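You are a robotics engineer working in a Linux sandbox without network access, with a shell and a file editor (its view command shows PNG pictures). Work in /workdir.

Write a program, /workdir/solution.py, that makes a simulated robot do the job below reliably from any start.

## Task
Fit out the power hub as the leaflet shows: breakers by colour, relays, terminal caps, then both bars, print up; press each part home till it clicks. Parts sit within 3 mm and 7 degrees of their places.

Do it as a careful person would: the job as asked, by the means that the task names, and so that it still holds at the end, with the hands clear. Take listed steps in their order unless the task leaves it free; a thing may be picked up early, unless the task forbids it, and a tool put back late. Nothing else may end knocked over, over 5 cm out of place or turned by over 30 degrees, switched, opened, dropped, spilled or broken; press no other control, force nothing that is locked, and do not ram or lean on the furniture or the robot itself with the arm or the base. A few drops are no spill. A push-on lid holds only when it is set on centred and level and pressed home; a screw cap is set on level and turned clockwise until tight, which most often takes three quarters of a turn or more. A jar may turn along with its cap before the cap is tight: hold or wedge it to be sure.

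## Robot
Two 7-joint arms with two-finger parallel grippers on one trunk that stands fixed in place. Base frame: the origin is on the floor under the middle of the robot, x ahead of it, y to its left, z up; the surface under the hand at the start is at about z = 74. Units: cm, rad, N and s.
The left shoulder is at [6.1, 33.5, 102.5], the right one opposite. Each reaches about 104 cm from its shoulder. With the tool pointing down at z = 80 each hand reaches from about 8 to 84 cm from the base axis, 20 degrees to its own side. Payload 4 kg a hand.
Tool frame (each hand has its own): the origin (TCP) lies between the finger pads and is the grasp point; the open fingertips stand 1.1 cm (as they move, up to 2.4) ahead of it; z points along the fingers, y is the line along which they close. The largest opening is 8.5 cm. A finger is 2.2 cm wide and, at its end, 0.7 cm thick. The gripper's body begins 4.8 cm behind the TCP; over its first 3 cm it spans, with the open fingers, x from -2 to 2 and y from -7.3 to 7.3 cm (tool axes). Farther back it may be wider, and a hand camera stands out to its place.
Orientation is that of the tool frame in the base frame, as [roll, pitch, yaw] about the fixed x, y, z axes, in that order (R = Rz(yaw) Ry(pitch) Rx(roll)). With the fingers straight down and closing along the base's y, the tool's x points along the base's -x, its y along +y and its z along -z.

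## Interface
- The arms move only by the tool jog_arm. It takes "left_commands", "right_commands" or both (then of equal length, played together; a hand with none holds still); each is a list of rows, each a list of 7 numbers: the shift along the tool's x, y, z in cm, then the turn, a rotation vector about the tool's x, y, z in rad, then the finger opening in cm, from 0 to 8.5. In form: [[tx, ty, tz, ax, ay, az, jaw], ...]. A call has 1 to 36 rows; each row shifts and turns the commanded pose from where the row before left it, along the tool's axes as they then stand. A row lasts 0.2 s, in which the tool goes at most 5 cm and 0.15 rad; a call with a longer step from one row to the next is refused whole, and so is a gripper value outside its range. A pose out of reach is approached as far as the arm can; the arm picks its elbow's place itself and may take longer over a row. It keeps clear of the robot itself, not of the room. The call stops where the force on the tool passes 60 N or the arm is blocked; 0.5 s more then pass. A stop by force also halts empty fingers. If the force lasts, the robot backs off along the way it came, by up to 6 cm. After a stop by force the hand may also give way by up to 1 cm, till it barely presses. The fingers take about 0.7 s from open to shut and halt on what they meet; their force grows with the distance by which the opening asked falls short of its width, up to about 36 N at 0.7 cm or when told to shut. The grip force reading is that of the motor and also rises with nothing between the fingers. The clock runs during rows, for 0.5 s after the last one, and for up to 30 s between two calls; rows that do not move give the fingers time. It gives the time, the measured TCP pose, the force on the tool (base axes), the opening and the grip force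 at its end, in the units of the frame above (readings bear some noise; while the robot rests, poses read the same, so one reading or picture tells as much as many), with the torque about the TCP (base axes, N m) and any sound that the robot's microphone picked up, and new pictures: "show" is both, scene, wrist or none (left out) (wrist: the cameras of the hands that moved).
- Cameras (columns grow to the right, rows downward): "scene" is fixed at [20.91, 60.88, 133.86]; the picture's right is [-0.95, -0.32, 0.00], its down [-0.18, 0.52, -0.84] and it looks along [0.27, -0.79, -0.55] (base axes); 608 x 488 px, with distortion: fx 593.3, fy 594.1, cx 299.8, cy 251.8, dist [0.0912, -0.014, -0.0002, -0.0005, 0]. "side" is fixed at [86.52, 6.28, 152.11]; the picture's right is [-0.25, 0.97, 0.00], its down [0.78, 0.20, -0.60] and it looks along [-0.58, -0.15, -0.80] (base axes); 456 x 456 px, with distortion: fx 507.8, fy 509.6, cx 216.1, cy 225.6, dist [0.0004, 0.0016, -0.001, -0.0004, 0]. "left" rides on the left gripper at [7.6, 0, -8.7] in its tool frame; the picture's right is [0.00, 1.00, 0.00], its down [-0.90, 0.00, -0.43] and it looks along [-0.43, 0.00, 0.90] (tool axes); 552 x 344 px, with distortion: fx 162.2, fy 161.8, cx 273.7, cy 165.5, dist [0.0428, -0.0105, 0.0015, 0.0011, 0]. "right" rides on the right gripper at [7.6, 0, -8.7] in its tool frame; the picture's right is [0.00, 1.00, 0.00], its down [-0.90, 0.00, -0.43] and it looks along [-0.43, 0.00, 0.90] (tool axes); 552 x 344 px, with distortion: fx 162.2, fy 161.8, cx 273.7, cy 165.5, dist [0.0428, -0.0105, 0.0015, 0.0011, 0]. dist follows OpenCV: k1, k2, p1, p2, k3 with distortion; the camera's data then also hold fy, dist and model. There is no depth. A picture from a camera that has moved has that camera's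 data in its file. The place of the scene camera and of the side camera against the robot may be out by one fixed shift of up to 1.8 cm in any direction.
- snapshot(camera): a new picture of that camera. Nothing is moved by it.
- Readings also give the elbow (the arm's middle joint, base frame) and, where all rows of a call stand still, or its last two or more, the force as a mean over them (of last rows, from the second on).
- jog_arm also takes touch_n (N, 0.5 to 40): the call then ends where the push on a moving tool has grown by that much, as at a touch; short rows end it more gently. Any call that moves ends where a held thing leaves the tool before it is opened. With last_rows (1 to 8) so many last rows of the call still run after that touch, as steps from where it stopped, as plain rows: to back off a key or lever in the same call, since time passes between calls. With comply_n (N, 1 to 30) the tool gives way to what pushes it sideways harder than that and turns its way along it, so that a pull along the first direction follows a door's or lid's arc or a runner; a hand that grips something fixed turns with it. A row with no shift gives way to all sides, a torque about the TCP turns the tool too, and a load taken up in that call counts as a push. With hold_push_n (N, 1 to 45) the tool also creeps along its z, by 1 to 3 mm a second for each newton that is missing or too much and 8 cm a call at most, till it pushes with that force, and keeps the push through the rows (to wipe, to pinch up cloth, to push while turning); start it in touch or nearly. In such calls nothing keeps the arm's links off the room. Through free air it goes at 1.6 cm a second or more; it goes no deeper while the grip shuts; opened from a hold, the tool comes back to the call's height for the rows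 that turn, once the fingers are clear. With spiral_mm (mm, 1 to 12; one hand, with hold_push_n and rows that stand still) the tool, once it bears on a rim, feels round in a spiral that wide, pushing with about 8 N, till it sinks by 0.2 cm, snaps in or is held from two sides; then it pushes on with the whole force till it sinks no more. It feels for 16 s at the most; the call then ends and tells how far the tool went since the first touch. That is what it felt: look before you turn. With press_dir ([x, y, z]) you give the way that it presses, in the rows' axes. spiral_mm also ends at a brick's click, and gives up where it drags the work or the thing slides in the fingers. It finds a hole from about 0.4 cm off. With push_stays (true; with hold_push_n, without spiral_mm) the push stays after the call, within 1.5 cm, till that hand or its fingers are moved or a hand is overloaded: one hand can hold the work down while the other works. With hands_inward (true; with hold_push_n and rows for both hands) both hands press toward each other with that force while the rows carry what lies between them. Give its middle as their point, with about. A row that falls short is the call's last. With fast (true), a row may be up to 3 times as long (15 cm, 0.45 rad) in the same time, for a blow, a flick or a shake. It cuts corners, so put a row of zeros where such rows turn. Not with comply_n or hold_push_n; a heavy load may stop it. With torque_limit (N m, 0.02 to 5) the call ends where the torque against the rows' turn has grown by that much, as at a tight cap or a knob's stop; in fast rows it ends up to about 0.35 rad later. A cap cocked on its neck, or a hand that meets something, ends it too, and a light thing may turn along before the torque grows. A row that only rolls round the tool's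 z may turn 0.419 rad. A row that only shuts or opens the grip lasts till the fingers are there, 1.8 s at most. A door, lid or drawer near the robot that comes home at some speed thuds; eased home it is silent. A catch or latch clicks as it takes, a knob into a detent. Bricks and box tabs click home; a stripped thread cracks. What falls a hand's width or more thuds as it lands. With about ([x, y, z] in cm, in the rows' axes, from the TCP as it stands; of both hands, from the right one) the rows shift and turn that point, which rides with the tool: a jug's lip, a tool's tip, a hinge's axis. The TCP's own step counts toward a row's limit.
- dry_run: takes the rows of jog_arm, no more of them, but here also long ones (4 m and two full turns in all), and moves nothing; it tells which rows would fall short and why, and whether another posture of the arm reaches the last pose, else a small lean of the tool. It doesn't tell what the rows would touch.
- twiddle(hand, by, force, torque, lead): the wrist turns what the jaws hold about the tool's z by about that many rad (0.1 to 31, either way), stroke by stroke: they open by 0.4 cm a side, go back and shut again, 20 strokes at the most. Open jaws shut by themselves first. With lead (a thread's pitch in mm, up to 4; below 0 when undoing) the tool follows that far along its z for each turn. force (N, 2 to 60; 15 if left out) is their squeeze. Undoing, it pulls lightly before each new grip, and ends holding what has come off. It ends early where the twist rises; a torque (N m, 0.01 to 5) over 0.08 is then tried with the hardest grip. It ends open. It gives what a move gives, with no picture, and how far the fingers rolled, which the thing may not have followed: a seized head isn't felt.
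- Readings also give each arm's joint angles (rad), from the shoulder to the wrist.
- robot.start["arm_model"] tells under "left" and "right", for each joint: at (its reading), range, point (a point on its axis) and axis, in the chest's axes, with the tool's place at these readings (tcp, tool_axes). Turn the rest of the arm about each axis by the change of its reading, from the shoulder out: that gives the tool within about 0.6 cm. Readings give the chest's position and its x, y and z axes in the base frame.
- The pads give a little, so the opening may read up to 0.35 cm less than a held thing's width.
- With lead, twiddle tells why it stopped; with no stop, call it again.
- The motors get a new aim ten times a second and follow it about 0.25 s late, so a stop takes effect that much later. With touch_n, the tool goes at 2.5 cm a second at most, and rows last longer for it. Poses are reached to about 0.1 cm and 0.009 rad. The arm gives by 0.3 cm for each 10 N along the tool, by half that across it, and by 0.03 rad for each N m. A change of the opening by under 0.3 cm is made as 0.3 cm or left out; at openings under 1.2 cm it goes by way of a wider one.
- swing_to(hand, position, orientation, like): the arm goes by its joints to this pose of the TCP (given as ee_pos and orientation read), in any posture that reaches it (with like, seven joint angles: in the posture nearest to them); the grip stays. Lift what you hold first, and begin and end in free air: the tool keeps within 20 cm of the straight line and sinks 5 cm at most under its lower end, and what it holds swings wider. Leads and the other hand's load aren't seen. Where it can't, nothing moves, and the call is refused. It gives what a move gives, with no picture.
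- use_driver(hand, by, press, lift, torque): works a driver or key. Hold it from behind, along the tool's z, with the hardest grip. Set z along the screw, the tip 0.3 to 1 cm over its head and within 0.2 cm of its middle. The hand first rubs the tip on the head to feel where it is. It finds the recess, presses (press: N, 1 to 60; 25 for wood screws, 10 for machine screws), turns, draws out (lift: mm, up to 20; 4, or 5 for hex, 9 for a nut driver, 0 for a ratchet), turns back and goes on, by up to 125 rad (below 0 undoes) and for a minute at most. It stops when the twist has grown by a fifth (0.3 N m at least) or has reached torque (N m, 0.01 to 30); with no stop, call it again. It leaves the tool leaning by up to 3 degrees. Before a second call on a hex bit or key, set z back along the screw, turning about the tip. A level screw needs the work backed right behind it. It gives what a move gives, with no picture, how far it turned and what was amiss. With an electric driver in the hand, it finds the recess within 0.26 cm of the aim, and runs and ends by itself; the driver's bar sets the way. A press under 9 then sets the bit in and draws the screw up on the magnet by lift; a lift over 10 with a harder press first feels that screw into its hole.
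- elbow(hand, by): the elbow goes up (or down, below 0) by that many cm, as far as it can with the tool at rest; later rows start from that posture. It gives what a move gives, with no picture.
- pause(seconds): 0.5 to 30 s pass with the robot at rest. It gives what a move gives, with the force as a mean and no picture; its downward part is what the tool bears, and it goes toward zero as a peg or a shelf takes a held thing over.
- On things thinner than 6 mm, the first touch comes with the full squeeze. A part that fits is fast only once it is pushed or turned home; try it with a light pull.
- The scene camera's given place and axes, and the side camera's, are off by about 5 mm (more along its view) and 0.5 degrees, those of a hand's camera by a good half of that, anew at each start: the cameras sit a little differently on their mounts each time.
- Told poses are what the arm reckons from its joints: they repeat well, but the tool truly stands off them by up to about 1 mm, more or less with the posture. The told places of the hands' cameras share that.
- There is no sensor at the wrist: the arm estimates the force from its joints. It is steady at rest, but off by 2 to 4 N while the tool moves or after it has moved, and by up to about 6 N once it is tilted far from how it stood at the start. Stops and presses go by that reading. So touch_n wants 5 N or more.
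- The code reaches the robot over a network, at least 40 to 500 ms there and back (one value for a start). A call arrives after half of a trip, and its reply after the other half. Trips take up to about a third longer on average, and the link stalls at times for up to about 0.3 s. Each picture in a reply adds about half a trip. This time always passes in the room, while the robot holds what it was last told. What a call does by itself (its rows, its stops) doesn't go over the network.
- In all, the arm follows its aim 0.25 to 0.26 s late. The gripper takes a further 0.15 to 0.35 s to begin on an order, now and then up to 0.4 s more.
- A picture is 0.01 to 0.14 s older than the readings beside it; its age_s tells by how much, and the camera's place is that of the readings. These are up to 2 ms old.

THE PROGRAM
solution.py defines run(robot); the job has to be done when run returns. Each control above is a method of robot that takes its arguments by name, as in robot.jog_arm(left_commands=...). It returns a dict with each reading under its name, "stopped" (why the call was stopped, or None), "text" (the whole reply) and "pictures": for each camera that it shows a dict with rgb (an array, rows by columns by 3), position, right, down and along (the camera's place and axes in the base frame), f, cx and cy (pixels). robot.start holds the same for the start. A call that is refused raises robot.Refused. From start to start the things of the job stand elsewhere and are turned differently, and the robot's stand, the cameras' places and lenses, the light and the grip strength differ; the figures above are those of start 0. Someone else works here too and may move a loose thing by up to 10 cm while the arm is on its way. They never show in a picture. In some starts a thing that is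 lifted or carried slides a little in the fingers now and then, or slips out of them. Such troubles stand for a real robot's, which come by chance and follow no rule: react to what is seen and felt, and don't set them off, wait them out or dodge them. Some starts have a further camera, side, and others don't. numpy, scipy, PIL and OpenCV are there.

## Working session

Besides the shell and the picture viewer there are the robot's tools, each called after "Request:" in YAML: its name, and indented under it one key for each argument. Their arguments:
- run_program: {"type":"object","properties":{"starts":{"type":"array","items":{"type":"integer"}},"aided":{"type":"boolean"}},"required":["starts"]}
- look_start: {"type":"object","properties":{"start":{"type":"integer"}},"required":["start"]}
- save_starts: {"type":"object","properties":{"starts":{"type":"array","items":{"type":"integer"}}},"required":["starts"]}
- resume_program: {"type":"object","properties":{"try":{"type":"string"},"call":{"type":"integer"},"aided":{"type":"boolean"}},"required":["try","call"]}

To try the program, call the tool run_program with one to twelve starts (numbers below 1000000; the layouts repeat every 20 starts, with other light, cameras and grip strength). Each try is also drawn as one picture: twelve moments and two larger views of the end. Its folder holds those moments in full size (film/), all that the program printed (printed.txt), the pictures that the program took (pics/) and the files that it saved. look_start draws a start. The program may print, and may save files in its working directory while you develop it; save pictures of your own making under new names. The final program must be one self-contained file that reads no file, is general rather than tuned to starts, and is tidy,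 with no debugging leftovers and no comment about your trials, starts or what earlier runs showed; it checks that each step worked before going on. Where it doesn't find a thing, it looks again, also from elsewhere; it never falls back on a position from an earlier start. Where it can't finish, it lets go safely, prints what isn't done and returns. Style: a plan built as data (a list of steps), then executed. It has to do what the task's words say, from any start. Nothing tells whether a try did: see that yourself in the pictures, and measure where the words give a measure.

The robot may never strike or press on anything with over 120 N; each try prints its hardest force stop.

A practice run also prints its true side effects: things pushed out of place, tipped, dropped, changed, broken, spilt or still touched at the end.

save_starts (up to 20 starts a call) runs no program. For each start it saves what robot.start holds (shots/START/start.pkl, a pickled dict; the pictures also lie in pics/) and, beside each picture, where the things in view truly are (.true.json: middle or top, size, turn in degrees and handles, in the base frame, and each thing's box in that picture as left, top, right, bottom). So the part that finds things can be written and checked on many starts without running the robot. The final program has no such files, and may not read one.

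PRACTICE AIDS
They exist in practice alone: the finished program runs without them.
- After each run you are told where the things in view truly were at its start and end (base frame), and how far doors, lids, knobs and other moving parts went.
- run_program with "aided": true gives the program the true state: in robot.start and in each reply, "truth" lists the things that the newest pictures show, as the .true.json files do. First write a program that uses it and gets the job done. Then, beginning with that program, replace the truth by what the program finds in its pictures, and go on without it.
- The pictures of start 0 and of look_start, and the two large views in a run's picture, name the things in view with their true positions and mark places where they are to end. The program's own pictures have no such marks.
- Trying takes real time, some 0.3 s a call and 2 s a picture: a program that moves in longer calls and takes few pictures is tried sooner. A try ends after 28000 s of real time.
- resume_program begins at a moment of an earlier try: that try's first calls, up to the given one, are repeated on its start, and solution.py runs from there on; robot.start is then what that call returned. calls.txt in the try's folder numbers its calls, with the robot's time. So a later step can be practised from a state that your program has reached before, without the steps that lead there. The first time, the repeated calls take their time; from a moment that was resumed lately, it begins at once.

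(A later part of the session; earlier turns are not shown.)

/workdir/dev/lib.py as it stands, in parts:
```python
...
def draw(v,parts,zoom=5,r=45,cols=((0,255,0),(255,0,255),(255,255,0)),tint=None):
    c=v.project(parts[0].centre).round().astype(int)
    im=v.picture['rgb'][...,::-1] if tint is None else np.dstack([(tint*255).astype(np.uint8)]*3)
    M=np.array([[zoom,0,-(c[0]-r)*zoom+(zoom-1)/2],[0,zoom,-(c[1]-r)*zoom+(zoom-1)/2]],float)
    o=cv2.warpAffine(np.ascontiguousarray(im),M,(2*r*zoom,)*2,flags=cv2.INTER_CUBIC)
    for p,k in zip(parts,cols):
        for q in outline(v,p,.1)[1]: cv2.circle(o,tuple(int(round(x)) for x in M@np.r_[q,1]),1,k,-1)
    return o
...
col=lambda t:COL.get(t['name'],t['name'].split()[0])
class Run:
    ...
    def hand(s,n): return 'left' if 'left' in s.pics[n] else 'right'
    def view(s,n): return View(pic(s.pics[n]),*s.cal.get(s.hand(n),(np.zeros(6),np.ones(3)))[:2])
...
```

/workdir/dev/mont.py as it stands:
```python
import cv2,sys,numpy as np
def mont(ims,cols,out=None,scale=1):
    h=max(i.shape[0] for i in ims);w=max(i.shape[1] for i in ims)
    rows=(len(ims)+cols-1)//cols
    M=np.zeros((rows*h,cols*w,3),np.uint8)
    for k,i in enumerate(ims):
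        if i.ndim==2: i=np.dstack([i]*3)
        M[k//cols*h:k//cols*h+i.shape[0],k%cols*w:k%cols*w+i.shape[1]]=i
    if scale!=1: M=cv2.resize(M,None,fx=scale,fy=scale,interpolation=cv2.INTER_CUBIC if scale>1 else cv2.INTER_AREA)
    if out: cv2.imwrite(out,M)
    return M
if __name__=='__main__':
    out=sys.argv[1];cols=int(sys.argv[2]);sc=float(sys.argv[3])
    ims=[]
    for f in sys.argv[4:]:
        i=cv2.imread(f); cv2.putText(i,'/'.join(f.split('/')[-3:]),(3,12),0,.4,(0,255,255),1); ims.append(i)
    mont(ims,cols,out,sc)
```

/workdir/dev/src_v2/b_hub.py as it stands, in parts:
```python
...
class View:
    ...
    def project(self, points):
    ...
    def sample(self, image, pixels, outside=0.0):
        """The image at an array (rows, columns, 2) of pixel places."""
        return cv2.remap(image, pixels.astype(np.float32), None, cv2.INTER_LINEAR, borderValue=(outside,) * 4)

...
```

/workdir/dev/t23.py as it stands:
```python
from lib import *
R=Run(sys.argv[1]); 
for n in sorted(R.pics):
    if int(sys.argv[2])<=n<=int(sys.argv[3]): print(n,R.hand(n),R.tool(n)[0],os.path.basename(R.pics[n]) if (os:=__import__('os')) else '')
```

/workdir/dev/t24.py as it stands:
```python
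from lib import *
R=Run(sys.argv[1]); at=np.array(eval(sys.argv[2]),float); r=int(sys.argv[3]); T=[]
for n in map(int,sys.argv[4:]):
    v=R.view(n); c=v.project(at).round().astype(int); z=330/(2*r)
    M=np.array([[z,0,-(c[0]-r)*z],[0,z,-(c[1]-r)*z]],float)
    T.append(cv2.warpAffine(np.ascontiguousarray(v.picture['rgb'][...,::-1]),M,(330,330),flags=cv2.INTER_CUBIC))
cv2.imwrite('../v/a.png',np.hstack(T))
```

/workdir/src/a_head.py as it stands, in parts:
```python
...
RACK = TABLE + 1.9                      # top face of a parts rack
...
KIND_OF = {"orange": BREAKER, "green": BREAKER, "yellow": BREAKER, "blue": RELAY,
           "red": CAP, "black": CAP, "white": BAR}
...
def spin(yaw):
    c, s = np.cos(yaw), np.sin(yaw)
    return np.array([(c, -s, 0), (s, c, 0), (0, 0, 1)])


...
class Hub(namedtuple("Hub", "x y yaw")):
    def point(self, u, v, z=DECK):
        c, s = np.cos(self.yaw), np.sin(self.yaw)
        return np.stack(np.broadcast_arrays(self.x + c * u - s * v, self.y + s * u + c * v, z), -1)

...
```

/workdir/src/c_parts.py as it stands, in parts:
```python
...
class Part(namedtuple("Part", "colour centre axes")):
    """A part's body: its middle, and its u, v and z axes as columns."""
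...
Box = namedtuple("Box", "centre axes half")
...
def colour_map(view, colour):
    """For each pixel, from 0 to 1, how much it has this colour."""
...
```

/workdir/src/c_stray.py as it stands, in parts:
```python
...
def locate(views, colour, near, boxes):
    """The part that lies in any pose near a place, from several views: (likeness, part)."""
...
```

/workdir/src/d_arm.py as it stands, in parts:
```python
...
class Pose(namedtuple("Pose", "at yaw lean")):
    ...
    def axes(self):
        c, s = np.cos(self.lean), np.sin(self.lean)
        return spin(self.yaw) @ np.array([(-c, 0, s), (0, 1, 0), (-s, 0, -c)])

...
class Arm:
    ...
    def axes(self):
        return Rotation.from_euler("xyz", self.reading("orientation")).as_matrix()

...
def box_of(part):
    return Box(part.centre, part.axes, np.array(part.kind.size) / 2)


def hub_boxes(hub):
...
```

Request:
run_program:
  starts: [140,141,145,149,152,157]
  aided: true

```text
start 140: the program ran to its end; ended at 368 s after 183 calls; force stops 0; side effects: none; picture: runs/016_start140/film.png
truly, at the start (base frame, cm): relay middle [55.6, 17.0, 76.5], turned 1.0 degrees; relay middle [53.9, -27.4, 76.5], turned 0.0 degrees; orange breaker middle [46.0, 16.9, 76.4], turned 1.0 degrees; green breaker middle [36.3, -27.4, 76.4], turned 0.0 degrees; orange breaker middle [34.0, 16.7, 76.4], turned 1.0 degrees; yellow breaker middle [44.3, -27.4, 76.4], turned 0.0 degrees; green breaker middle [32.3, -27.4, 76.4], turned 0.0 degrees; yellow breaker middle [38.0, 16.8, 76.4], turned 1.0 degrees; orange breaker middle [48.3, -27.4, 76.4], turned 0.0 degrees; green breaker middle [42.0, 16.8, 76.4], turned 1.0 degrees; orange breaker middle [50.0, 17.0, 76.4], turned 1.0 degrees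; yellow breaker middle [40.3, -27.4, 76.4], turned 0.0 degrees; black terminal cap middle [32.1, -16.9, 75.0], turned 157.0 degrees; retaining bar middle [33.6, -3.8, 74.5], turned -70.0 degrees; red terminal cap middle [35.6, 9.2, 75.0], turned -86.0 degrees; retaining bar middle [40.9, -8.6, 74.5], turned -97.0 degrees
truly, at the end (base frame, cm): relay middle [55.6, 17.0, 76.5], turned 1.0 degrees; relay middle [53.9, -27.4, 76.5], turned 0.0 degrees; orange breaker middle [49.5, -5.0, 77.7], turned 91.0 degrees; green breaker middle [36.3, -27.4, 76.4], turned 0.0 degrees; orange breaker middle [34.0, 16.7, 76.4], turned 1.0 degrees; yellow breaker middle [44.3, -27.4, 76.4], turned 0.0 degrees; green breaker middle [32.3, -27.4, 76.4], turned 0.0 degrees; yellow breaker middle [38.0, 16.8, 76.4], turned 1.0 degrees; orange breaker middle [48.3, -27.4, 76.4], turned 0.0 degrees; green breaker middle [42.0, 16.8, 76.4], turned 1.0 degrees; orange breaker middle [50.0, 17.0, 76.4], turned 1.0 degrees; yellow breaker middle [55.0, -21.8, 74.4], turned 178.0 degrees; black terminal cap middle [32.1, -16.9, 75.0], turned 157.0 degrees; retaining bar middle [33.6, -3.8, 74.5], turned -70.0 degrees; red terminal cap middle [35.6, 9.2, 75.0], turned -86.0 degrees; retaining bar middle [40.9, -8.6, 74.5], turned -97.0 degrees
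 yellow breaker at -6.2 cm in the near row: the fingers met something on the way down
 yellow breaker at -6.2 cm in the near row: the fingers met something on the way down
 yellow breaker at -6.2 cm in the near row: the fingers met something on the way down
 yellow breaker at -6.2 cm in the near row: the fingers met something on the way down
 yellow breaker at -6.2 cm in the near row: the fingers met something on the way down
 yellow breaker at -6.2 cm in the near row: the fingers met something on the way down
Not done: fit the yellow breaker at -6.2 cm in the near row; fit the green breaker at -8.6 cm in the near row; fit the orange breaker at -6.2 cm in the far row; fit the b
 calls 183 clock 368.1

start 141: the program ran to its end; ended at 323 s after 112 calls; force stops 0; side effects: none; picture: runs/016_start141/film.png
truly, at the start (base frame, cm): relay middle [56.0, 19.3, 76.5], turned -24.0 degrees; relay middle [55.9, -19.2, 76.5], turned 7.0 degrees; orange breaker middle [47.3, 23.2, 76.4], turned -24.0 degrees; green breaker middle [38.4, -21.2, 76.4], turned 7.0 degrees; orange breaker middle [36.3, 28.1, 76.4], turned -24.0 degrees; yellow breaker middle [46.3, -20.3, 76.4], turned 7.0 degrees; green breaker middle [34.4, -21.7, 76.4], turned 7.0 degrees; yellow breaker middle [40.0, 26.5, 76.4], turned -24.0 degrees; orange breaker middle [50.3, -19.9, 76.4], turned 7.0 degrees; green breaker middle [43.6, 24.8, 76.4], turned -24.0 degrees; orange breaker middle [50.9, 21.6, 76.4], turned -24.0 degrees; yellow breaker middle [42.4, -20.8, 76.4], turned 7.0 degrees; black terminal cap middle [30.1, -5.8, 75.0], turned 31.0 degrees; retaining bar middle [35.2, 0.1, 74.5], turned -98.0 degrees; red terminal cap middle [29.6, 1.0, 75.0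], turned -83.0 degrees; retaining bar middle [42.2, -1.3, 74.5], turned -85.0 degrees
truly, at the end (base frame, cm): relay middle [56.0, 19.1, 76.6], turned -24.0 degrees; relay middle [55.9, -19.2, 76.5], turned 7.0 degrees; orange breaker middle [44.2, -7.9, 74.6], turned 178.0 degrees; green breaker middle [38.4, -21.2, 76.4], turned 7.0 degrees; orange breaker middle [36.3, 27.9, 76.4], turned -24.0 degrees; yellow breaker middle [46.3, -20.3, 76.4], turned 7.0 degrees; green breaker middle [34.4, -21.7, 76.4], turned 7.0 degrees; yellow breaker middle [55.5, 0.0, 77.7], turned 90.0 degrees; orange breaker middle [50.3, -19.9, 76.4], turned 7.0 degrees; green breaker middle [43.6, 24.6, 76.4], turned -24.0 degrees; orange breaker middle [50.9, 21.4, 76.4], turned -24.0 degrees; yellow breaker middle [42.4, -20.8, 76.4], turned 7.0 degrees; black terminal cap middle [30.1, -5.8, 75.0], turned 31.0 degrees; retaining bar middle [35.2, 0.1, 74.5], turned -98.0 degrees; red terminal cap middle [29.6, 1.0, 75.0], turned -83.0 degrees; retaining bar middle [41.4, -1.3, 74.5], turned -91.0 degrees
 orange breaker at -1.4 cm in the far row: the orange part can't be found
Not done: fit the orange breaker at -1.4 cm in the far row; fit the green breaker at -3.8 cm in the far row; fit the orange breaker at -6.2 cm in the far row; fit the blu
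 calls 112 clock 323.3

start 145: the program ran to its end; ended at 310 s after 114 calls; force stops 0; side effects: none; picture: runs/016_start145/film.png
truly, at the start (base frame, cm): relay middle [64.6, 14.5, 76.5], turned -16.0 degrees; relay middle [57.0, -25.2, 76.5], turned 6.0 degrees; orange breaker middle [55.3, 17.2, 76.4], turned -16.0 degrees; green breaker middle [39.5, -27.1, 76.4], turned 6.0 degrees; orange breaker middle [43.8, 20.6, 76.4], turned -16.0 degrees; yellow breaker middle [47.5, -26.2, 76.4], turned 6.0 degrees; green breaker middle [35.5, -27.5, 76.4], turned 6.0 degrees; yellow breaker middle [47.7, 19.4, 76.4], turned -16.0 degrees; orange breaker middle [51.4, -25.8, 76.4], turned 6.0 degrees; green breaker middle [51.5, 18.3, 76.4], turned -16.0 degrees; orange breaker middle [59.2, 16.1, 76.4], turned -16.0 degrees; yellow breaker middle [43.5, -26.6, 76.4], turned 6.0 degrees; black terminal cap middle [33.8, -10.5, 75.0], turned 69.0 degrees; retaining bar middle [40.2, -8.3, 74.5], turned -87.0 degrees; red terminal cap middle [34.8, 6.2, 75.0], turned 129.0 degrees; retaining bar middle [45.9, -3.6, 74.5], turned -98.0 degrees
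truly, at the end (base frame, cm): relay middle [64.4, 14.6, 76.5], turned -16.0 degrees; relay middle [57.0, -25.2, 76.5], turned 6.0 degrees; orange breaker middle [54.5, -5.0, 77.7], turned 91.0 degrees; green breaker middle [39.5, -27.1, 76.4], turned 6.0 degrees; orange breaker middle [43.6, 20.6, 76.4], turned -16.0 degrees; yellow breaker middle [47.5, -26.2, 76.4], turned 6.0 degrees; green breaker middle [35.5, -27.5, 76.4], turned 6.0 degrees; yellow breaker middle [47.5, 19.5, 76.4], turned -16.0 degrees; orange breaker middle [51.4, -25.8, 76.4], turned 6.0 degrees; green breaker middle [51.3, 18.4, 76.4], turned -16.0 degrees; orange breaker middle [50.0, 38.4, 74.4], turned 154.0 degrees; yellow breaker middle [43.5, -26.6, 76.4], turned 6.0 degrees; black terminal cap middle [33.8, -10.5, 75.0], turned 69.0 degrees; retaining bar middle [40.2, -8.3, 74.5], turned -87.0 degrees; red terminal cap middle [34.8, 6.2, 75.0], turned 129.0 degrees; retaining bar middle [45.9, -3.6, 74.5], turned -98.0 degrees
 orange breaker at -1.4 cm in the far row: the orange part can't be reached
 orange breaker at -1.4 cm in the far row: the orange part can't be reached
 orange breaker at -1.4 cm in the far row: the orange part can't be reached
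 orange breaker at -1.4 cm in the far row: the orange part can't be reached
 orange breaker at -1.4 cm in the far row: the orange part can't be reached
 orange breaker at -1.4 cm in the far row: the orange part can't be reached
Not done: fit the orange breaker at -1.4 cm in the far row; fit the green breaker at -3.8 cm in the far row; fit the yellow breaker at -8.6 cm in the far row; fit the blu
 calls 114 clock 309.6

start 149: the program ran to its end; ended at 415 s after 201 calls; force stops 0; side effects: none; picture: runs/016_start149/film.png
truly, at the start (base frame, cm): relay middle [68.1, 22.0, 76.5], turned 6.0 degrees; relay middle [62.0, -19.4, 76.5], turned 11.0 degrees; orange breaker middle [58.5, 20.9, 76.4], turned 6.0 degrees; green breaker middle [44.7, -22.7, 76.4], turned 11.0 degrees; orange breaker middle [46.6, 19.6, 76.4], turned 6.0 degrees; yellow breaker middle [52.6, -21.2, 76.4], turned 11.0 degrees; green breaker middle [40.8, -23.4, 76.4], turned 11.0 degrees; yellow breaker middle [50.6, 20.1, 76.4], turned 6.0 degrees; orange breaker middle [56.5, -20.4, 76.4], turned 11.0 degrees; green breaker middle [54.6, 20.5, 76.4], turned 6.0 degrees; orange breaker middle [62.5, 21.4, 76.4], turned 6.0 degrees; yellow breaker middle [48.7, -21.9, 76.4], turned 11.0 degrees; black terminal cap middle [40.2, 1.7, 75.0], turned -104.0 degrees; retaining bar middle [48.5, -1.5, 74.5], turned -110.0 degrees; red terminal cap middle [45.4, 11.4, 75.0], turned -53.0 degrees; retaining bar middle [54.5, 6.6, 74.5], turned -90.0 degrees
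truly, at the end (base frame, cm): relay middle [68.2, 21.7, 76.5], turned 6.0 degrees; relay middle [62.0, -19.4, 76.5], turned 11.0 degrees; orange breaker middle [58.7, 20.6, 76.4], turned 6.0 degrees; green breaker middle [44.8, -22.8, 76.4], turned 9.0 degrees; orange breaker middle [59.5, -4.8, 77.7], turned -90.0 degrees; yellow breaker middle [52.6, -21.2, 76.4], turned 11.0 degrees; green breaker middle [45.1, -17.4, 74.4], turned 21.0 degrees; yellow breaker middle [50.7, 19.7, 76.4], turned 6.0 degrees; orange breaker middle [56.5, -20.5, 76.4], turned 11.0 degrees; green breaker middle [54.7, 20.1, 76.4], turned 6.0 degrees; orange breaker middle [62.6, 21.0, 76.4], turned 6.0 degrees; yellow breaker middle [48.7, -21.9, 76.4], turned 11.0 degrees; black terminal cap middle [40.2, 1.7, 75.0], turned -104.0 degrees; retaining bar middle [48.5, -1.5, 74.5], turned -110.0 degrees; red terminal cap middle [45.4, 11.4, 75.0], turned -53.0 degrees; retaining bar middle [54.5, 6.6, 74.5], turned -90.0 degrees
 green breaker at -8.6 cm in the near row: the fingers met something on the way down
 green breaker at -8.6 cm in the near row: the fingers met something on the way down
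 green breaker at -8.6 cm in the near row: the fingers met something on the way down
 green breaker at -8.6 cm in the near row: the fingers met something on the way down
 green breaker at -8.6 cm in the near row: the fingers met something on the way down
 green breaker at -8.6 cm in the near row: the fingers met something on the way down
Not done: fit the green breaker at -8.6 cm in the near row; fit the yellow breaker at 1.0 cm in the far row; fit the yellow breaker at -8.6 cm in the far row; fit the blu
 calls 201 clock 415.0

start 152: the program ran to its end; ended at 649 s after 572 calls; force stops 0; side effects: none; picture: runs/016_start152/film.png
truly, at the start (base frame, cm): relay middle [59.0, 16.7, 76.5], turned 2.0 degrees; relay middle [61.7, -26.3, 76.5], turned -2.0 degrees; orange breaker middle [49.4, 16.5, 76.4], turned 2.0 degrees; green breaker middle [44.1, -25.7, 76.4], turned -2.0 degrees; orange breaker middle [37.4, 16.1, 76.4], turned 2.0 degrees; yellow breaker middle [52.1, -26.0, 76.4], turned -2.0 degrees; green breaker middle [40.1, -25.5, 76.4], turned -2.0 degrees; yellow breaker middle [41.4, 16.2, 76.4], turned 2.0 degrees; orange breaker middle [56.1, -26.1, 76.4], turned -2.0 degrees; green breaker middle [45.4, 16.3, 76.4], turned 2.0 degrees; orange breaker middle [53.4, 16.6, 76.4], turned 2.0 degrees; yellow breaker middle [48.1, -25.8, 76.4], turned -2.0 degrees; black terminal cap middle [46.9, 2.0, 75.0], turned 27.0 degrees; retaining bar middle [35.7, 3.9, 74.5], turned -86.0 degrees; red terminal cap middle [43.9, 9.7, 75.0], turned 117.0 degrees; retaining bar middle [40.1, -10.5, 74.5], turned 86.0 degrees
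truly, at the end (base frame, cm): relay middle [60.5, 0.2, 77.9], turned 90.0 degrees; relay middle [61.7, -26.3, 76.5], turned -2.0 degrees; orange breaker middle [49.4, 16.5, 76.4], turned 1.0 degrees; green breaker middle [54.5, -14.6, 77.7], turned -90.0 degrees; orange breaker middle [37.4, 16.2, 76.4], turned 1.0 degrees; yellow breaker middle [52.1, -26.0, 76.4], turned -2.0 degrees; green breaker middle [40.1, -25.5, 76.4], turned -2.0 degrees; yellow breaker middle [60.5, -5.0, 77.7], turned -90.0 degrees; orange breaker middle [56.1, -26.1, 76.4], turned -2.0 degrees; green breaker middle [45.4, 16.4, 76.4], turned 3.0 degrees; orange breaker middle [54.5, -9.8, 77.7], turned 91.0 degrees; yellow breaker middle [60.5, -14.6, 77.7], turned 90.0 degrees; black terminal cap middle [54.5, 4.3, 78.2], turned -124.0 degrees; retaining bar middle [35.7, 3.9, 74.5], turned -86.0 degrees; red terminal cap middle [42.8, 8.7, 75.0], turned 123.0 degrees; retaining bar middle [40.0, -10.5, 74.5], turned 86.0 degrees
The hub is fitted out.
 calls 572 clock 649.2

start 157: the program ran to its end; ended at 286 s after 110 calls; force stops 0; side effects: none; picture: runs/016_start157/film.png
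truly, at the start (base frame, cm): relay middle [74.6, 20.8, 76.5], turned 11.0 degrees; relay middle [72.8, -25.9, 76.5], turned -1.0 degrees; orange breaker middle [65.2, 18.9, 76.4], turned 11.0 degrees; green breaker middle [55.2, -25.7, 76.4], turned -1.0 degrees; orange breaker middle [53.4, 16.5, 76.4], turned 11.0 degrees; yellow breaker middle [63.2, -25.8, 76.4], turned -1.0 degrees; green breaker middle [51.2, -25.7, 76.4], turned -1.0 degrees; yellow breaker middle [57.3, 17.3, 76.4], turned 11.0 degrees; orange breaker middle [67.2, -25.9, 76.4], turned -1.0 degrees; green breaker middle [61.2, 18.1, 76.4], turned 11.0 degrees; orange breaker middle [69.1, 19.7, 76.4], turned 11.0 degrees; yellow breaker middle [59.2, -25.8, 76.4], turned -1.0 degrees; black terminal cap middle [52.8, -18.4, 75.0], turned -99.0 degrees; retaining bar middle [46.6, -12.2, 74.5], turned -97.0 degrees; red terminal cap middle [55.4, 9.2, 75.0], turned -83.0 degrees; retaining bar middle [56.2, -6.2, 74.5], turned -99.0 degrees
truly, at the end (base frame, cm): relay middle [74.6, 20.8, 76.5], turned 11.0 degrees; relay middle [72.8, -25.9, 76.6], turned -1.0 degrees; orange breaker middle [65.2, 18.9, 76.4], turned 11.0 degrees; green breaker middle [64.5, -14.6, 77.7], turned 91.0 degrees; orange breaker middle [53.4, 16.5, 76.4], turned 11.0 degrees; yellow breaker middle [63.2, -25.8, 76.4], turned -1.0 degrees; green breaker middle [51.2, -25.7, 76.4], turned -1.0 degrees; yellow breaker middle [57.3, 17.3, 76.4], turned 11.0 degrees; orange breaker middle [59.3, -9.2, 74.6], turned 150.0 degrees; green breaker middle [61.2, 18.1, 76.4], turned 11.0 degrees; orange breaker middle [69.1, 19.7, 76.4], turned 11.0 degrees; yellow breaker middle [59.2, -25.8, 76.4], turned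 -1.0 degrees; black terminal cap middle [52.8, -18.4, 75.0], turned -99.0 degrees; retaining bar middle [46.6, -12.2, 74.5], turned -97.0 degrees; red terminal cap middle [55.4, 9.2, 75.0], turned -83.0 degrees; retaining bar middle [56.1, -5.9, 74.5], turned -100.0 degrees
 orange breaker at -1.4 cm in the far row: the orange part can't be found
Not done: fit the orange breaker at -1.4 cm in the far row; fit the orange breaker at -6.2 cm in the far row; fit the yellow breaker at -8.6 cm in the far row; fit the bl
 calls 110 clock 285.8
```

```bash
cd /workdir; for s in 140 141 145 149 157 152; do echo "######## $s"; grep -v "^  lead\|^  press\|^  check\|^  held\|^  rack\|^  gripped\|^  look\|^loose\|^racks\|^cal\|^hub\|^  close\|^==" runs/016_start$s/log.txt | grep -v "^  grip gap .* lean 0.00>-\?0.00\|: DROPPED\|^Not done" | cut -c1-175 | awk -v m=$([ $s = 152 ] && echo 0 || echo 20) 'NR<=m || /draw/' ; done
```

```text
######## 140
    SLID 24 orange breaker [-0.02  0.    0.  ] tilt 20 yaw -31.0
    MOVED 25 orange breaker [51.7, 29.9, 75.0] -12.0 tilt 109 tcp [39.56 20.01 83.13]
  DROPPED at [39.5 20.1 83.1]
  spots [39. 19. 76.] [(0.5, array([49.4, 29.2])), (-0.0, array([35.8, 10.6]))]
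  inspect left 4 at [49.4 29.2 76.3] score 0.80 [51.81 29.96 74.94] tilt 109 foot 73.97 [([51.7, 29.9, 75.0], 109)]
  grip gap 2.89 off [-0.03  0.03 -0.04] F [ 0.09 -0.85 -0.4 ] lean -0.30>0.03 yaw 2.93>0.52 cost 16.0
    SLID 67 orange breaker [0.09 0.07 0.07] tilt 90 yaw -20.0
  inspect left 4 at [37.4  2.8 74.5] score 0.80 [36.99  2.55 74.45] tilt 90 foot 74.00 [([36.9, 2.5, 74.4], 90)]
  grip gap 2.89 off [ 0.03  0.03 -0.01] F [ 1.49 -2.12 -0.48] lean -1.10>0.47 yaw 0.50>1.57 cost 25.9
    SLID 79 orange breaker [0.01 0.03 0.06] tilt 0 yaw 90.0
    SLID 80 orange breaker [ 0.01  0.03 -0.07] tilt 3 yaw 90.0
    SLID 96 yellow breaker [-0.02 -0.15 -0.05] tilt 14 yaw -103.0
    MOVED 97 yellow breaker [55.0, -21.8, 74.4] 178.0 tilt 90 tcp [ 54.2  -18.88  82.77]
  DROPPED at [ 54.2 -18.9  82.9]
  spots [ 54. -19.  76.] [(3.7, array([ 55.2, -21.8]))]
  inspect right 4 at [ 55.2 -21.8  76.3] score 0.85 [ 54.91 -21.92  74.45] tilt 90 foot 74.00 [([55.0, -21.8, 74.4], 90)]
    ! 135 stopped in row 5 (right hand): the force on the tool changed by as much as was asked; the commanded pose now lies on the row's line, as far along as the tool got ["s
Could not yet fit the yellow breaker at -6.2 cm in the near row: the fingers met something on the way down
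  spots [ 56. -22.  76.] [(3.9, array([ 55.4, -22. ]))]
  inspect right 4 at [ 55.4 -22.   76.3] score 0.85 [ 54.92 -21.93  74.45] tilt 90 foot 74.00 [([55.0, -21.8, 74.4], 90)]
######## 141
    SLID 24 yellow breaker [-0.04 -0.08  0.01] tilt 8 yaw 75.0
    MOVED 25 yellow breaker [48.0, 28.7, 74.4] 169.0 tilt 90 tcp [44.08 27.32 83.1 ]
  DROPPED at [44.1 27.3 83.2]
  spots [44. 27. 76.] [(3.6, array([48.1, 28.3]))]
  inspect left 4 at [48.1 28.3 76.3] score 0.83 [48.14 28.67 74.45] tilt 90 foot 74.00 [([48.0, 28.7, 74.4], 90)]
  grip gap 2.88 off [-0.02 -0.01  0.08] F [-0.48 -1.11  0.96] lean 0.50>-1.07 yaw 2.83>1.57 cost 26.9
    SLID 40 yellow breaker [ 0.02  0.07 -0.04] tilt 0 yaw 90.0
    SLID 56 orange breaker [ 0.18 -0.04 -0.05] tilt 2 yaw 171.0
    MOVED 57 orange breaker [44.2, -7.9, 74.6] 178.0 tilt 94 tcp [46.91 -2.09 82.74]
    MOVED 57 retaining bar [41.4, -1.3, 74.5] -91.0 tilt 0 tcp [46.91 -2.09 82.74]
  DROPPED at [46.9 -2.1 82.8]
  spots [47. -2. 76.] [(3.1, array([43.7, -7.5]))]
  inspect right 4 at [43.7 -7.5 76.3] score 0.74 [43.84 -7.97 73.28] tilt 12 foot 71.52 [([44.2, -7.9, 74.6], 94)]
  spots [52. -1. 76.] []
  spots [36. -1. 76.] []
  spots [ 60. -10.  76.] []
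  spots [60.  8. 76.] []
  spots [ 49. -21.  76.] []
  spots [49. 19. 76.] []
  spots [ 33. -19.  76.] [(0.2, array([29.9, -1.1]))]
######## 145
    MOVED 25 orange breaker [68.9, 12.4, 75.4] -53.0 tilt 90 tcp [61.25  6.3  82.88]
  DROPPED at [61.2  6.3 82.9]
  spots [61.  6. 76.] [(2.3, array([67.9, 11.7]))]
  inspect left 4 at [67.9 11.7 76.3] score 0.77 [68.79 12.35 75.45] tilt 90 foot 74.00 [([68.9, 12.4, 75.4], 90)]
  grip gap 0.92 off [-0.04 -0.05 -0.07] F [0.32 1.2  2.15] lean 0.50>-1.07 yaw 0.61>3.14 cost 19.6
    SLID 39 orange breaker [0.15 0.01 0.03] tilt 0 yaw 90.0
    MOVED 55 orange breaker [50.0, 38.4, 74.4] 154.0 tilt 90 tcp [52.05 20.74 83.14]
  DROPPED at [52.1 20.7 83.2]
  spots [52. 20. 76.] [(2.2, array([50.1, 36.1]))]
  inspect left 3 at [50.1 36.1 76.3] score 0.88 [49.91 38.41 74.45] tilt 90 foot 74.00 [([50.0, 38.4, 74.4], 90)]
  draw [-0.  -4.5  0. ] inf Pose(at=array([50.45638035, 38.17227961, 77.15003294]), yaw=np.float64(0.5235987755982988), lean=0.0)
Could not yet fit the orange breaker at -1.4 cm in the far row: the orange part can't be reached
  draw [-0.  -4.5  0. ] inf Pose(at=array([50.45638035, 38.17227961, 77.15003294]), yaw=np.float64(0.5235987755982988), lean=0.0)
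Could not yet fit the orange breaker at -1.4 cm in the far row: the orange part can't be reached
  spots [ 42. -41.  76.] [(2.4, array([ 52.4, -25.3]))]
  inspect right 4 at [ 52.4 -25.3  76.3] score 0.88 [ 51.53 -25.71  76.31] tilt 0 foot 74.61 [([51.4, -25.8, 76.4], 0)]
  draw [-0.  -4.5  0. ] inf Pose(at=array([50.45638035, 38.17227961, 77.15003294]), yaw=np.float64(0.5235987755982988), lean=0.0)
Could not yet fit the orange breaker at -1.4 cm in the far row: the orange part can't be reached
  spots [ 42. -41.  76.] []
  spots [ 48. -40.  76.] []
  draw [-0.  -4.5  0. ] inf Pose(at=array([50.45638035, 38.17227961, 77.15003294]), yaw=np.float64(0.5235987755982988), lean=0.0)
  draw [-0.  -4.5  0. ] inf Pose(at=array([50.45638035, 38.17227961, 77.15003294]), yaw=np.float64(0.5235987755982988), lean=0.0)
  draw [-0.  -4.5  0. ] inf Pose(at=array([50.45638035, 38.17227961, 77.15003294]), yaw=np.float64(0.5235987755982988), lean=0.0)
######## 149
    SLID 24 orange breaker [-0.07 -0.14 -0.01] tilt 22 yaw 95.0
    MOVED 25 orange breaker [71.8, 18.8, 75.7] 107.0 tilt 180 tcp [63.18 18.72 83.02]
  DROPPED at [63.2 18.7 83.1]
  spots [64. 19. 76.] [(1.2, array([72., 19.])), (0.4, array([62.2, 20.2])), (0.3, array([59.6, 21. ]))]
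  inspect left 4 at [72.  19.  76.3] score 0.68 [72.01 18.7  75.7 ] tilt 180 foot 74.00 [([71.8, 18.8, 75.7], 180)]
    MOVED 107 yellow breaker [50.7, 19.7, 76.7] 6.0 tilt 8 tcp [70.54 18.09 78.54]
    MOVED 107 orange breaker [62.6, 21.0, 76.7] 6.0 tilt 8 tcp [70.54 18.09 78.54]
    MOVED 108 relay [68.1, 21.6, 76.9] 7.0 tilt 8 tcp [70.51 18.07 78.52]
    MOVED 108 orange breaker [58.6, 20.5, 76.7] 6.0 tilt 8 tcp [70.51 18.07 78.52]
  grip gap 0.88 off [ 0.14 -0.01  0.12] F [-6.19  0.81 19.8 ] lean 0.50>-1.07 yaw 0.28>1.57 cost 21.2
    SLID 111 orange breaker [-0.    0.03 -0.05] tilt 90 yaw 179.0
  inspect left 4 at [44.4  4.9 75.5] score 0.67 [44.37  5.4  75.45] tilt 90 foot 74.00 [([44.3, 5.5, 75.4], 90)]
  grip gap 0.92 off [ 0.04 -0.05  0.02] F [-1.07  0.83 -0.27] lean -1.10>0.47 yaw -1.58>-0.00 cost 11.4
    SLID 127 orange breaker [-0.07  0.06  0.02] tilt 0 yaw -90.0
    SLID 141 green breaker [ 0.02 -0.03  0.01] tilt 22 yaw -68.0
    MOVED 142 green breaker [45.1, -17.4, 74.4] 21.0 tilt 90 tcp [ 45.37 -19.65  83.  ]
  DROPPED at [ 45.3 -19.6  83.1]
  spots [ 44. -20.  76.] [(3.7, array([ 45.1, -17.4]))]
  inspect right 4 at [ 45.1 -17.4  76.3] score 0.90 [ 45.01 -17.41  74.45] tilt 90 foot 74.00 [([45.1, -17.4, 74.4], 90)]
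    ! 153 stopped in row 5 (right hand): the force on the tool changed by as much as was asked; the commanded pose now lies on the row's line, as far along as the tool got ["s
######## 157
    SLID 24 green breaker [-0.06  0.08  0.01] tilt 9 yaw -97.0
    MOVED 25 green breaker [58.0, -15.4, 74.4] 103.0 tilt 90 tcp [61.2  -8.41 83.  ]
  DROPPED at [61.3 -8.5 83. ]
  spots [62. -9. 76.] [(3.5, array([ 57.8, -14.5]))]
  inspect right 4 at [ 57.8 -14.5  76.3] score 0.90 [ 57.89 -15.35  74.45] tilt 90 foot 74.00 [([58.0, -15.4, 74.4], 90)]
  grip gap 2.89 off [ 0.02 -0.02  0.02] F [-0.12  0.17  0.18] lean 0.50>-1.07 yaw -1.36>-1.57 cost 26.8
    SLID 47 green breaker [-0.09  0.03  0.05] tilt 0 yaw 90.0
    SLID 48 green breaker [ 0.04 -0.06  0.03] tilt 3 yaw 90.0
    SLID 61 orange breaker [ 0.09  0.06 -0.04] tilt 13 yaw 70.0
    MOVED 62 orange breaker [59.5, -8.2, 75.8] 62.0 tilt 100 tcp [60.96 -8.46 82.87]
    MOVED 63 orange breaker [59.3, -9.2, 74.6] 150.0 tilt 95 tcp [61.05 -8.46 87.09]
  DROPPED at [61.  -8.5 82.9]
  spots [62. -9. 76.] [(1.9, array([59. , -8.7])), (-0.0, array([55.8,  7.1]))]
  inspect right 4 at [59.  -8.7 76.3] score 0.60 [59.3  -8.2  73.75] tilt 91 foot 72.20 [([59.3, -9.2, 74.6], 95)]
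  inspect left 4 at [55.8  7.1 76.3] score 0.00 None [([55.4, 9.2, 75.0], 0)]
  spots [67. -6. 76.] []
  spots [51. -6. 76.] []
  spots [ 75. -15.  76.] []
  spots [ 64. -26.  76.] []
  spots [75.  3. 76.] []
######## 152
```

```bash
cd /workdir/dev; cat > t25.py <<'E'
from lib import *
R=Run(sys.argv[1])
for n in map(int,sys.argv[2:]):
    name,k,r=R.L[n]; h='left' if 'left_commands' in k else 'right'
    rows=np.array(k[h+'_commands']); print(n,h,len(rows),'sum',rows[:,:3].sum(0),'jaw',rows[-1,6],'->',r[h+'_ee_pos'],r[h+'_orientation'],'F',r[h+'_contact_force'],'T',r[h+'_ft_torque'],r['stopped'] and r['stopped'][:30], 'elbow',r[h+'_elbow'])
E
python3 t25.py ../runs/016_start140 134 135; python3 t25.py ../runs/016_start149 152 153 106 107 108;  python3 t23.py ../runs/016_start140 97 135|tr '\n' ' '; python3 t23.py ../runs/016_start141 57 66|tr '\n' ' ';  python3 t23.py ../runs/016_start157 63 70|tr '\n' ' '; python3 t23.py ../runs/016_start145 55 66|tr '\n' ' '; python3 t23.py ../runs/016_start149 142 152|tr '\n' ' '
```

```text
134 right 11 sum [-10.002  21.699  25.627] jaw 3.9000063388684403 -> [55.79, -21.93, 78.81] [-3.14, -0.099, -3.083] F [0.5, -1.5, 0.0] T [0.14, 0.01, 0.04] None elbow [40.21, -41.4, 125.52]
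135 right 5 sum [-0.142  0.063  1.857] jaw 3.9000063388684403 -> [55.91, -22.04, 77.56] [3.133, -0.093, -3.075] F [1.4, -1.3, 2.6] T [0.11, 0.16, 0.01] stopped in row 5 (right hand): elbow [40.5, -41.71, 124.89]
152 right 25 sum [26.637  3.218 19.465] jaw 3.9000002221862395 -> [46.63, -16.77, 78.96] [3.138, 0.501, 0.354] F [-0.5, -0.8, -0.5] T [0.06, -0.01, -0.02] None elbow [40.7, -26.52, 125.4]
153 right 5 sum [1.052 0.036 1.905] jaw 3.9000002221862395 -> [46.67, -16.76, 77.67] [-3.138, 0.503, 0.349] F [-0.8, 0.7, 2.8] T [0.15, -0.06, 0.26] stopped in row 5 (right hand): elbow [41.2, -26.5, 124.58]
106 left 2 sum [ 0.147 -0.051  0.228] jaw 1.9000015269662796 -> [70.51, 18.21, 78.55] [-3.136, 0.497, -2.861] F [-5.4, 2.3, 14.7] T [0.12, 0.17, -0.05] None elbow [41.09, 33.09, 125.68]
107 left 2 sum [0.139 0.024 0.233] jaw 1.9000015269662796 -> [70.54, 18.09, 78.54] [-3.14, 0.497, -2.861] F [-6.9, 1.5, 18.4] T [0.23, 0.25, -0.07] None elbow [41.1, 33.0, 125.6]
108 left 2 sum [0.122 0.122 0.231] jaw 1.9000015269662796 -> [70.51, 18.07, 78.52] [3.138, 0.508, -2.862] F [-6.4, 0.9, 20.7] T [0.14, 0.26, -0.1] None elbow [41.1, 32.61, 125.69]
100 right [ 57.03 -18.69  93.79] 125_right.png 101 right [ 56.31 -21.79  84.7 ] 126_right.png 102 right [ 56.8  -35.7   84.77] 127_right.png 103 right [ 63.98 -21.82  86.68] 128_right.png 104 right [60.76 -8.98 84.67] 130_right.png 60 left [50.38 -1.92 93.76] 082_left.png 62 right [44.7  -7.38 84.66] 085_right.png 63 right [ 49.26 -20.34  84.76] 086_right.png 64 right [54.31 -7.51 84.74] 088_right.png 65 right [49.12  5.35 84.65] 089_right.png 66 right [55.99 -1.22 93.9 ] 090_right.png 65 right [65.13 -8.79 93.94] 086_right.png 66 right [60.08 -8.66 84.62] 087_right.png 67 right [ 64.49 -21.62  84.72] 088_right.png 68 right [69.74 -8.64 84.65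] 090_right.png 69 right [64.48  4.15 84.67] 091_right.png 58 left [55.57 20.41 93.9 ] 078_left.png 59 left [49.55 34.69 84.67] 079_left.png 60 left [55.57 23.28 84.71] 081_left.png 61 left [37.43 34.11 86.24] 082_left.png 64 left [41.95  7.96 93.98] 086_left.png 65 left [57.03 13.19 93.83] 088_left.png 145 right [ 47.89 -19.98  93.88] 172_right.png 146 right [ 46.18 -17.31  84.69] 173_right.png 147 right [ 46.69 -31.31  84.71] 174_right.png 148 right [ 55.87 -17.38  84.72] 175_right.png 149 right [50.62 -4.45 84.65] 177_right.png 
```

```bash
cd /workdir/dev; python3 t24.py ../runs/016_start140 "(55,-21.8,74.4)" 50 101 102 103 104; cp ../v/a.png ../v/r1.png; python3 t24.py ../runs/016_start141 "(44.2,-7.9,74.6)" 40 62 63 64 65; cp ../v/a.png ../v/r2.png; python3 t24.py ../runs/016_start157 "(59.3,-9.2,74.6)" 40 66 67 68 69; cp ../v/a.png ../v/r3.png; python3 t24.py ../runs/016_start149 "(45.1,-17.4,74.4)" 50 146 147 148 149; python3 -c "
import cv2,numpy as np
cv2.imwrite('../v/a.png',cv2.resize(np.vstack([cv2.imread(f'../v/{n}.png') for n in ('r1','r2','r3','a')]),None,fx=.8,fy=.8,interpolation=cv2.INTER_AREA))"
```

```text
(no output)
```

View /workdir/v/a.png

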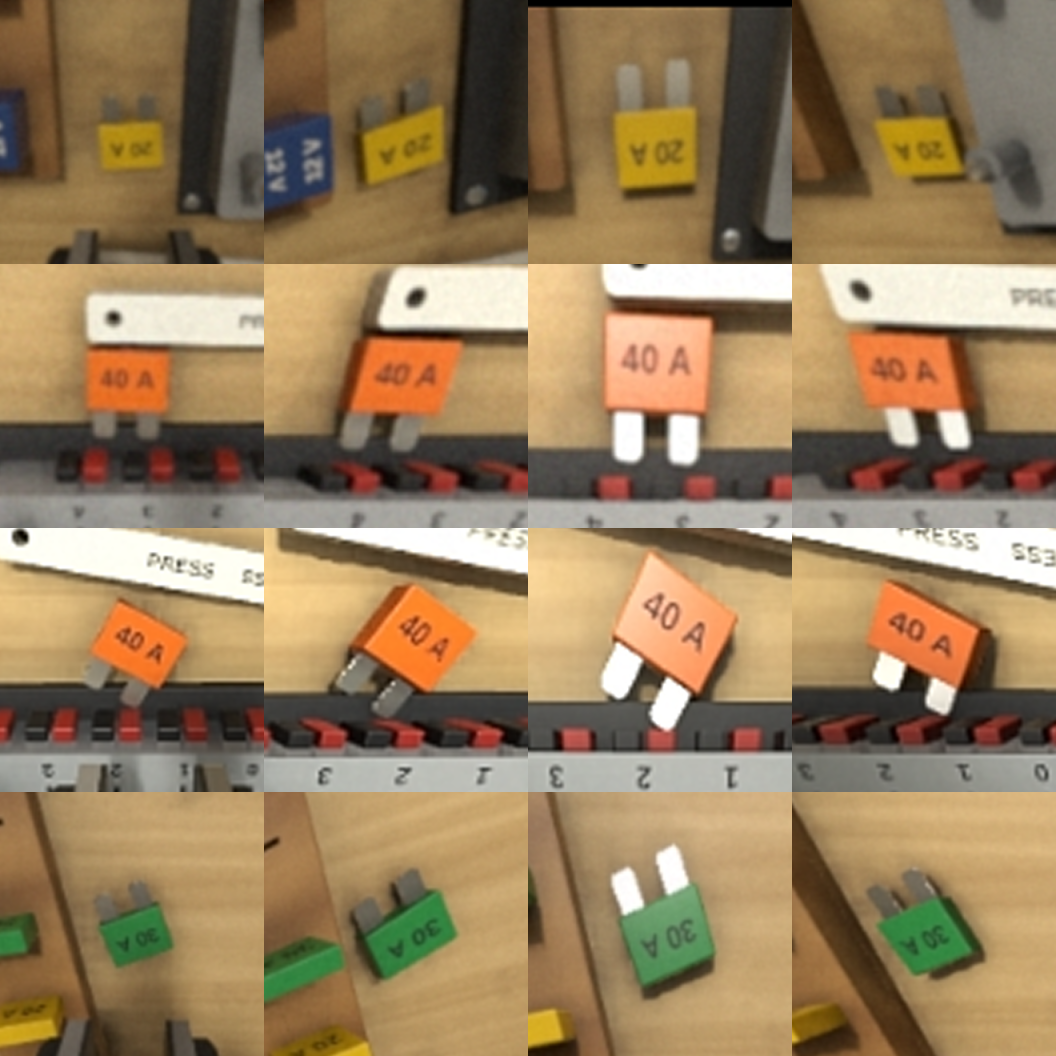

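```bash
cd /workdir/dev; cat > t26.py <<'E'
from lib import *
T=[]
for d,n,c,yaw in (('../runs/016_start140',100,None,0),):
    pass
def ortho(v,c,yaw,z,half=(18,5),px=20):
    a,b=np.meshgrid(np.arange(-half[0],half[0],1/px),np.arange(-half[1],half[1],1/px))
    P=Hub(*c,yaw).point(a,b,z); im=v.sample(v.picture['rgb'],v.project(P))[...,::-1].copy()
    for x in (-2.3,2.3): cv2.line(im,(0,int((x+half[1])*px)),(40,int((x+half[1])*px)),(0,255,0),1); cv2.line(im,(300,int((x+half[1])*px)),(330,int((x+half[1])*px)),(0,255,0),1)
    for x in (-13.8,13.8): cv2.line(im,(int((x+half[0])*px),0),(int((x+half[0])*px),60),(0,255,0),1)
    return im
for s,racks in ((140,(((44.8,16.85),1),((43.1,-27.4),0))),(149,(((57.35,20.8),6),((51.4,-21.4),11)))):
    R=Run(f'../runs/016_start{s}')
    for (c,yaw),h in zip(racks,('left','right')):
        ns=[n for n in R.pics if R.hand(n)==h and n<22]
        ns=sorted(ns,key=lambda n:np.linalg.norm(R.view(n).origin[:2]-c))[:2]
        T.append(np.hstack([ortho(R.view(n),c,np.radians(yaw),RACK) for n in ns]))
cv2.imwrite('../v/a.png',np.vstack(T))
E
python3 t26.py
```

```text
(no output)
```

View /workdir/v/a.png

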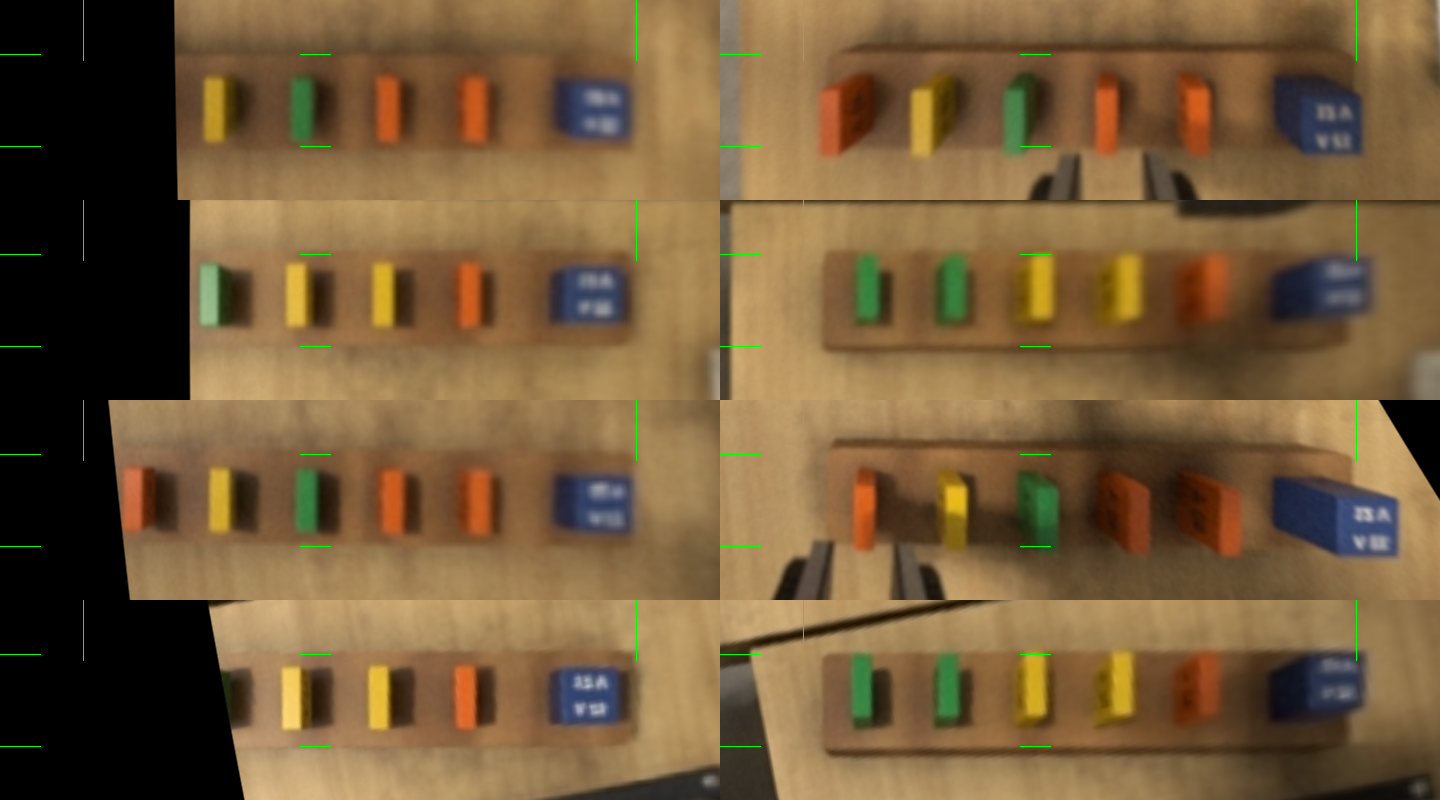

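```bash
cd /workdir/dev; cat > t27.py <<'E'
from lib import *
def near(d,n,h,rack):
    R=Run(d); r=R.L[n][2]; at=np.array(r[h+'_ee_pos']); ax=Rotation.from_euler('xyz',r[h+'_orientation']).as_matrix()
    m=max(k for k in R.L if k<n and R.L[k][2].get('truth')); T=R.L[m][2]['truth']
    boxes={f"hub{k}":b for k,b in enumerate(hub_boxes(R.hub0))}
    for t in T:
        if t['tilt']<10 and 'hub' not in t['name']:
            c=col(t); boxes[t['name']+str(t['centre'])]=box_of(Part(c,np.array(t['centre'])+[0,0,KIND_OF[c].blades/2],spin(np.radians(t['yaw'])+np.pi/2)))
    boxes['rack']=Box(np.r_[rack[0],74.95],spin(np.radians(rack[1])),np.array([13.4,2.35,.95]))
    print(d[-3:],n,'gap',r[h+'_finger_gap'],'tcp',at)
    for k,b in boxes.items():
        g=np.stack(np.meshgrid(*[np.linspace(-1,1,k) for k in (135 if b.half[0]>5 else 15,135 if b.half[1]>5 else 15,15)]),-1).reshape(-1,3)
        q=(b.centre+(g*b.half)@b.axes.T-at)@ax
        q=q[(np.abs(q[:,0])<2.2)&(np.abs(q[:,1])<6)&(q[:,2]<2.6)]
        if len(q):
            out=[]
            for lo,hi in ((1.4,2.6),(.4,1.4),(-.6,.4),(-1.6,-.6),(-3,-1.6),(-9,-3)):
                for xm in (1.1,2.2):
                    w=q[(q[:,2]>lo)&(q[:,2]<=hi)&(np.abs(q[:,0])<xm)]
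                    if len(w): j=np.abs(w[:,1]).argmin(); out.append(f"h{2.4-w[j,2]:.1f} x{w[j,0]:.1f} out{abs(w[j,1])-r[h+'_finger_gap']/2:.2f}"); break
            print('   ',k,out)
near('../runs/016_start140',135,'right',((43.5,-27.4),0))
near('../runs/016_start149',153,'right',((51.8,-21.3),11))
near('../runs/016_start149',105,'left',((57.7,20.85),6))
E
python3 t27.py; python3 t25.py ../runs/016_start149 103 104 105; cat ../runs/016_start140/calls.txt | sed -n '135,136p' | cut -c1-300
```

```text
140 135 gap 3.88 tcp [ 55.91 -22.04  77.56]
    hub4 ['h0.0 x-0.7 out2.71', 'h1.2 x-0.6 out2.72', 'h2.4 x-0.5 out2.73', 'h3.2 x-0.4 out2.74', 'h4.3 x-0.3 out2.75']
    hub5 ['h0.2 x-0.4 out2.98', 'h1.1 x-0.3 out2.99', 'h2.0 x-0.3 out2.99', 'h3.4 x-0.1 out3.01', 'h4.3 x-0.0 out3.01']
    hub10 ['h0.0 x-1.1 out2.03', 'h1.2 x-1.1 out2.04', 'h2.1 x-1.1 out2.04']
    relay[53.9, -27.4, 76.5] ['h1.0 x1.0 out2.06', 'h1.7 x1.1 out2.06', 'h3.0 x1.0 out2.06', 'h3.1 x1.0 out2.06']
    rack ['h0.7 x1.0 out1.01']
149 153 gap 3.88 tcp [ 46.67 -16.76  77.67]
    yellow breaker[48.7, -21.9, 76.4] ['h1.0 x0.7 out2.09', 'h1.9 x0.2 out2.08', 'h2.8 x-0.3 out2.08', 'h3.0 x0.2 out2.16']
    rack ['h-0.1 x-1.0 out0.86', 'h1.1 x1.3 out1.26']
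149 105 gap 1.84 tcp [70.48 18.35 78.55]
    relay[68.1, 22.0, 76.5] ['h0.9 x1.1 out1.73', 'h1.1 x1.0 out1.73', 'h2.0 x0.5 out1.74', 'h3.0 x1.6 out2.01']
    rack ['h-0.1 x0.9 out0.49']
103 left 14 sum [ -9.447 -31.965  27.37 ] jaw 1.9000015269662796 -> [70.47, 18.38, 80.26] [3.136, 0.499, -2.859] F [-1.5, 0.4, 1.3] T [-0.09, -0.07, -0.21] None elbow [40.49, 33.4, 126.59]
104 left 5 sum [ 1.    -0.126  1.763] jaw 1.9000015269662796 -> [70.48, 18.36, 78.56] [3.138, 0.503, -2.861] F [-2.9, 3.2, 7.9] T [-0.07, 0.22, -0.13] None elbow [40.99, 32.9, 125.82]
105 left 2 sum [ 0.154 -0.06   0.236] jaw 1.9000015269662796 -> [70.48, 18.35, 78.55] [3.137, 0.505, -2.859] F [-3.7, 3.7, 10.6] T [-0.02, 0.24, -0.13] None elbow [40.99, 32.9, 125.82]
135 236.0 s jog_arm
136 237.8 s jog_arm
```

```bash
cd /workdir/dev; cat > t28.py <<'E'
from lib import *
T=[]
for s,ns,at in ((141,(62,63,64,65),(43.7,-7.5,76.3)),(157,(66,67,68,69),(59,-8.7,76.3))):
    R=Run(f'../runs/016_start{s}'); views=[R.view(n) for n in ns]; hub=R.cal['right'][2]
    sc,p=locate(views,'orange',np.array(at),hub_boxes(hub)); print(sc,p.centre,p.axes[2],locate.log)
    row=[]
    for v in views:
        t=colour_map(v,'orange')*(1-.0*v.covered)+.3*v.covered
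        row.append(draw(v,[p],zoom=4,r=35,tint=np.clip(t,0,1)))
    T.append(np.hstack(row))
cv2.imwrite('../v/a.png',np.vstack(T))
E
python3 t28.py
```

```text
0.823890721473808 [43.528 -7.994 74.45 ] [ 0. -1. -0.] 0.73 0.92
0.7498233187980436 [58.621 -8.876 74.45 ] [-0.  1. -0.] 0.70 0.80
```

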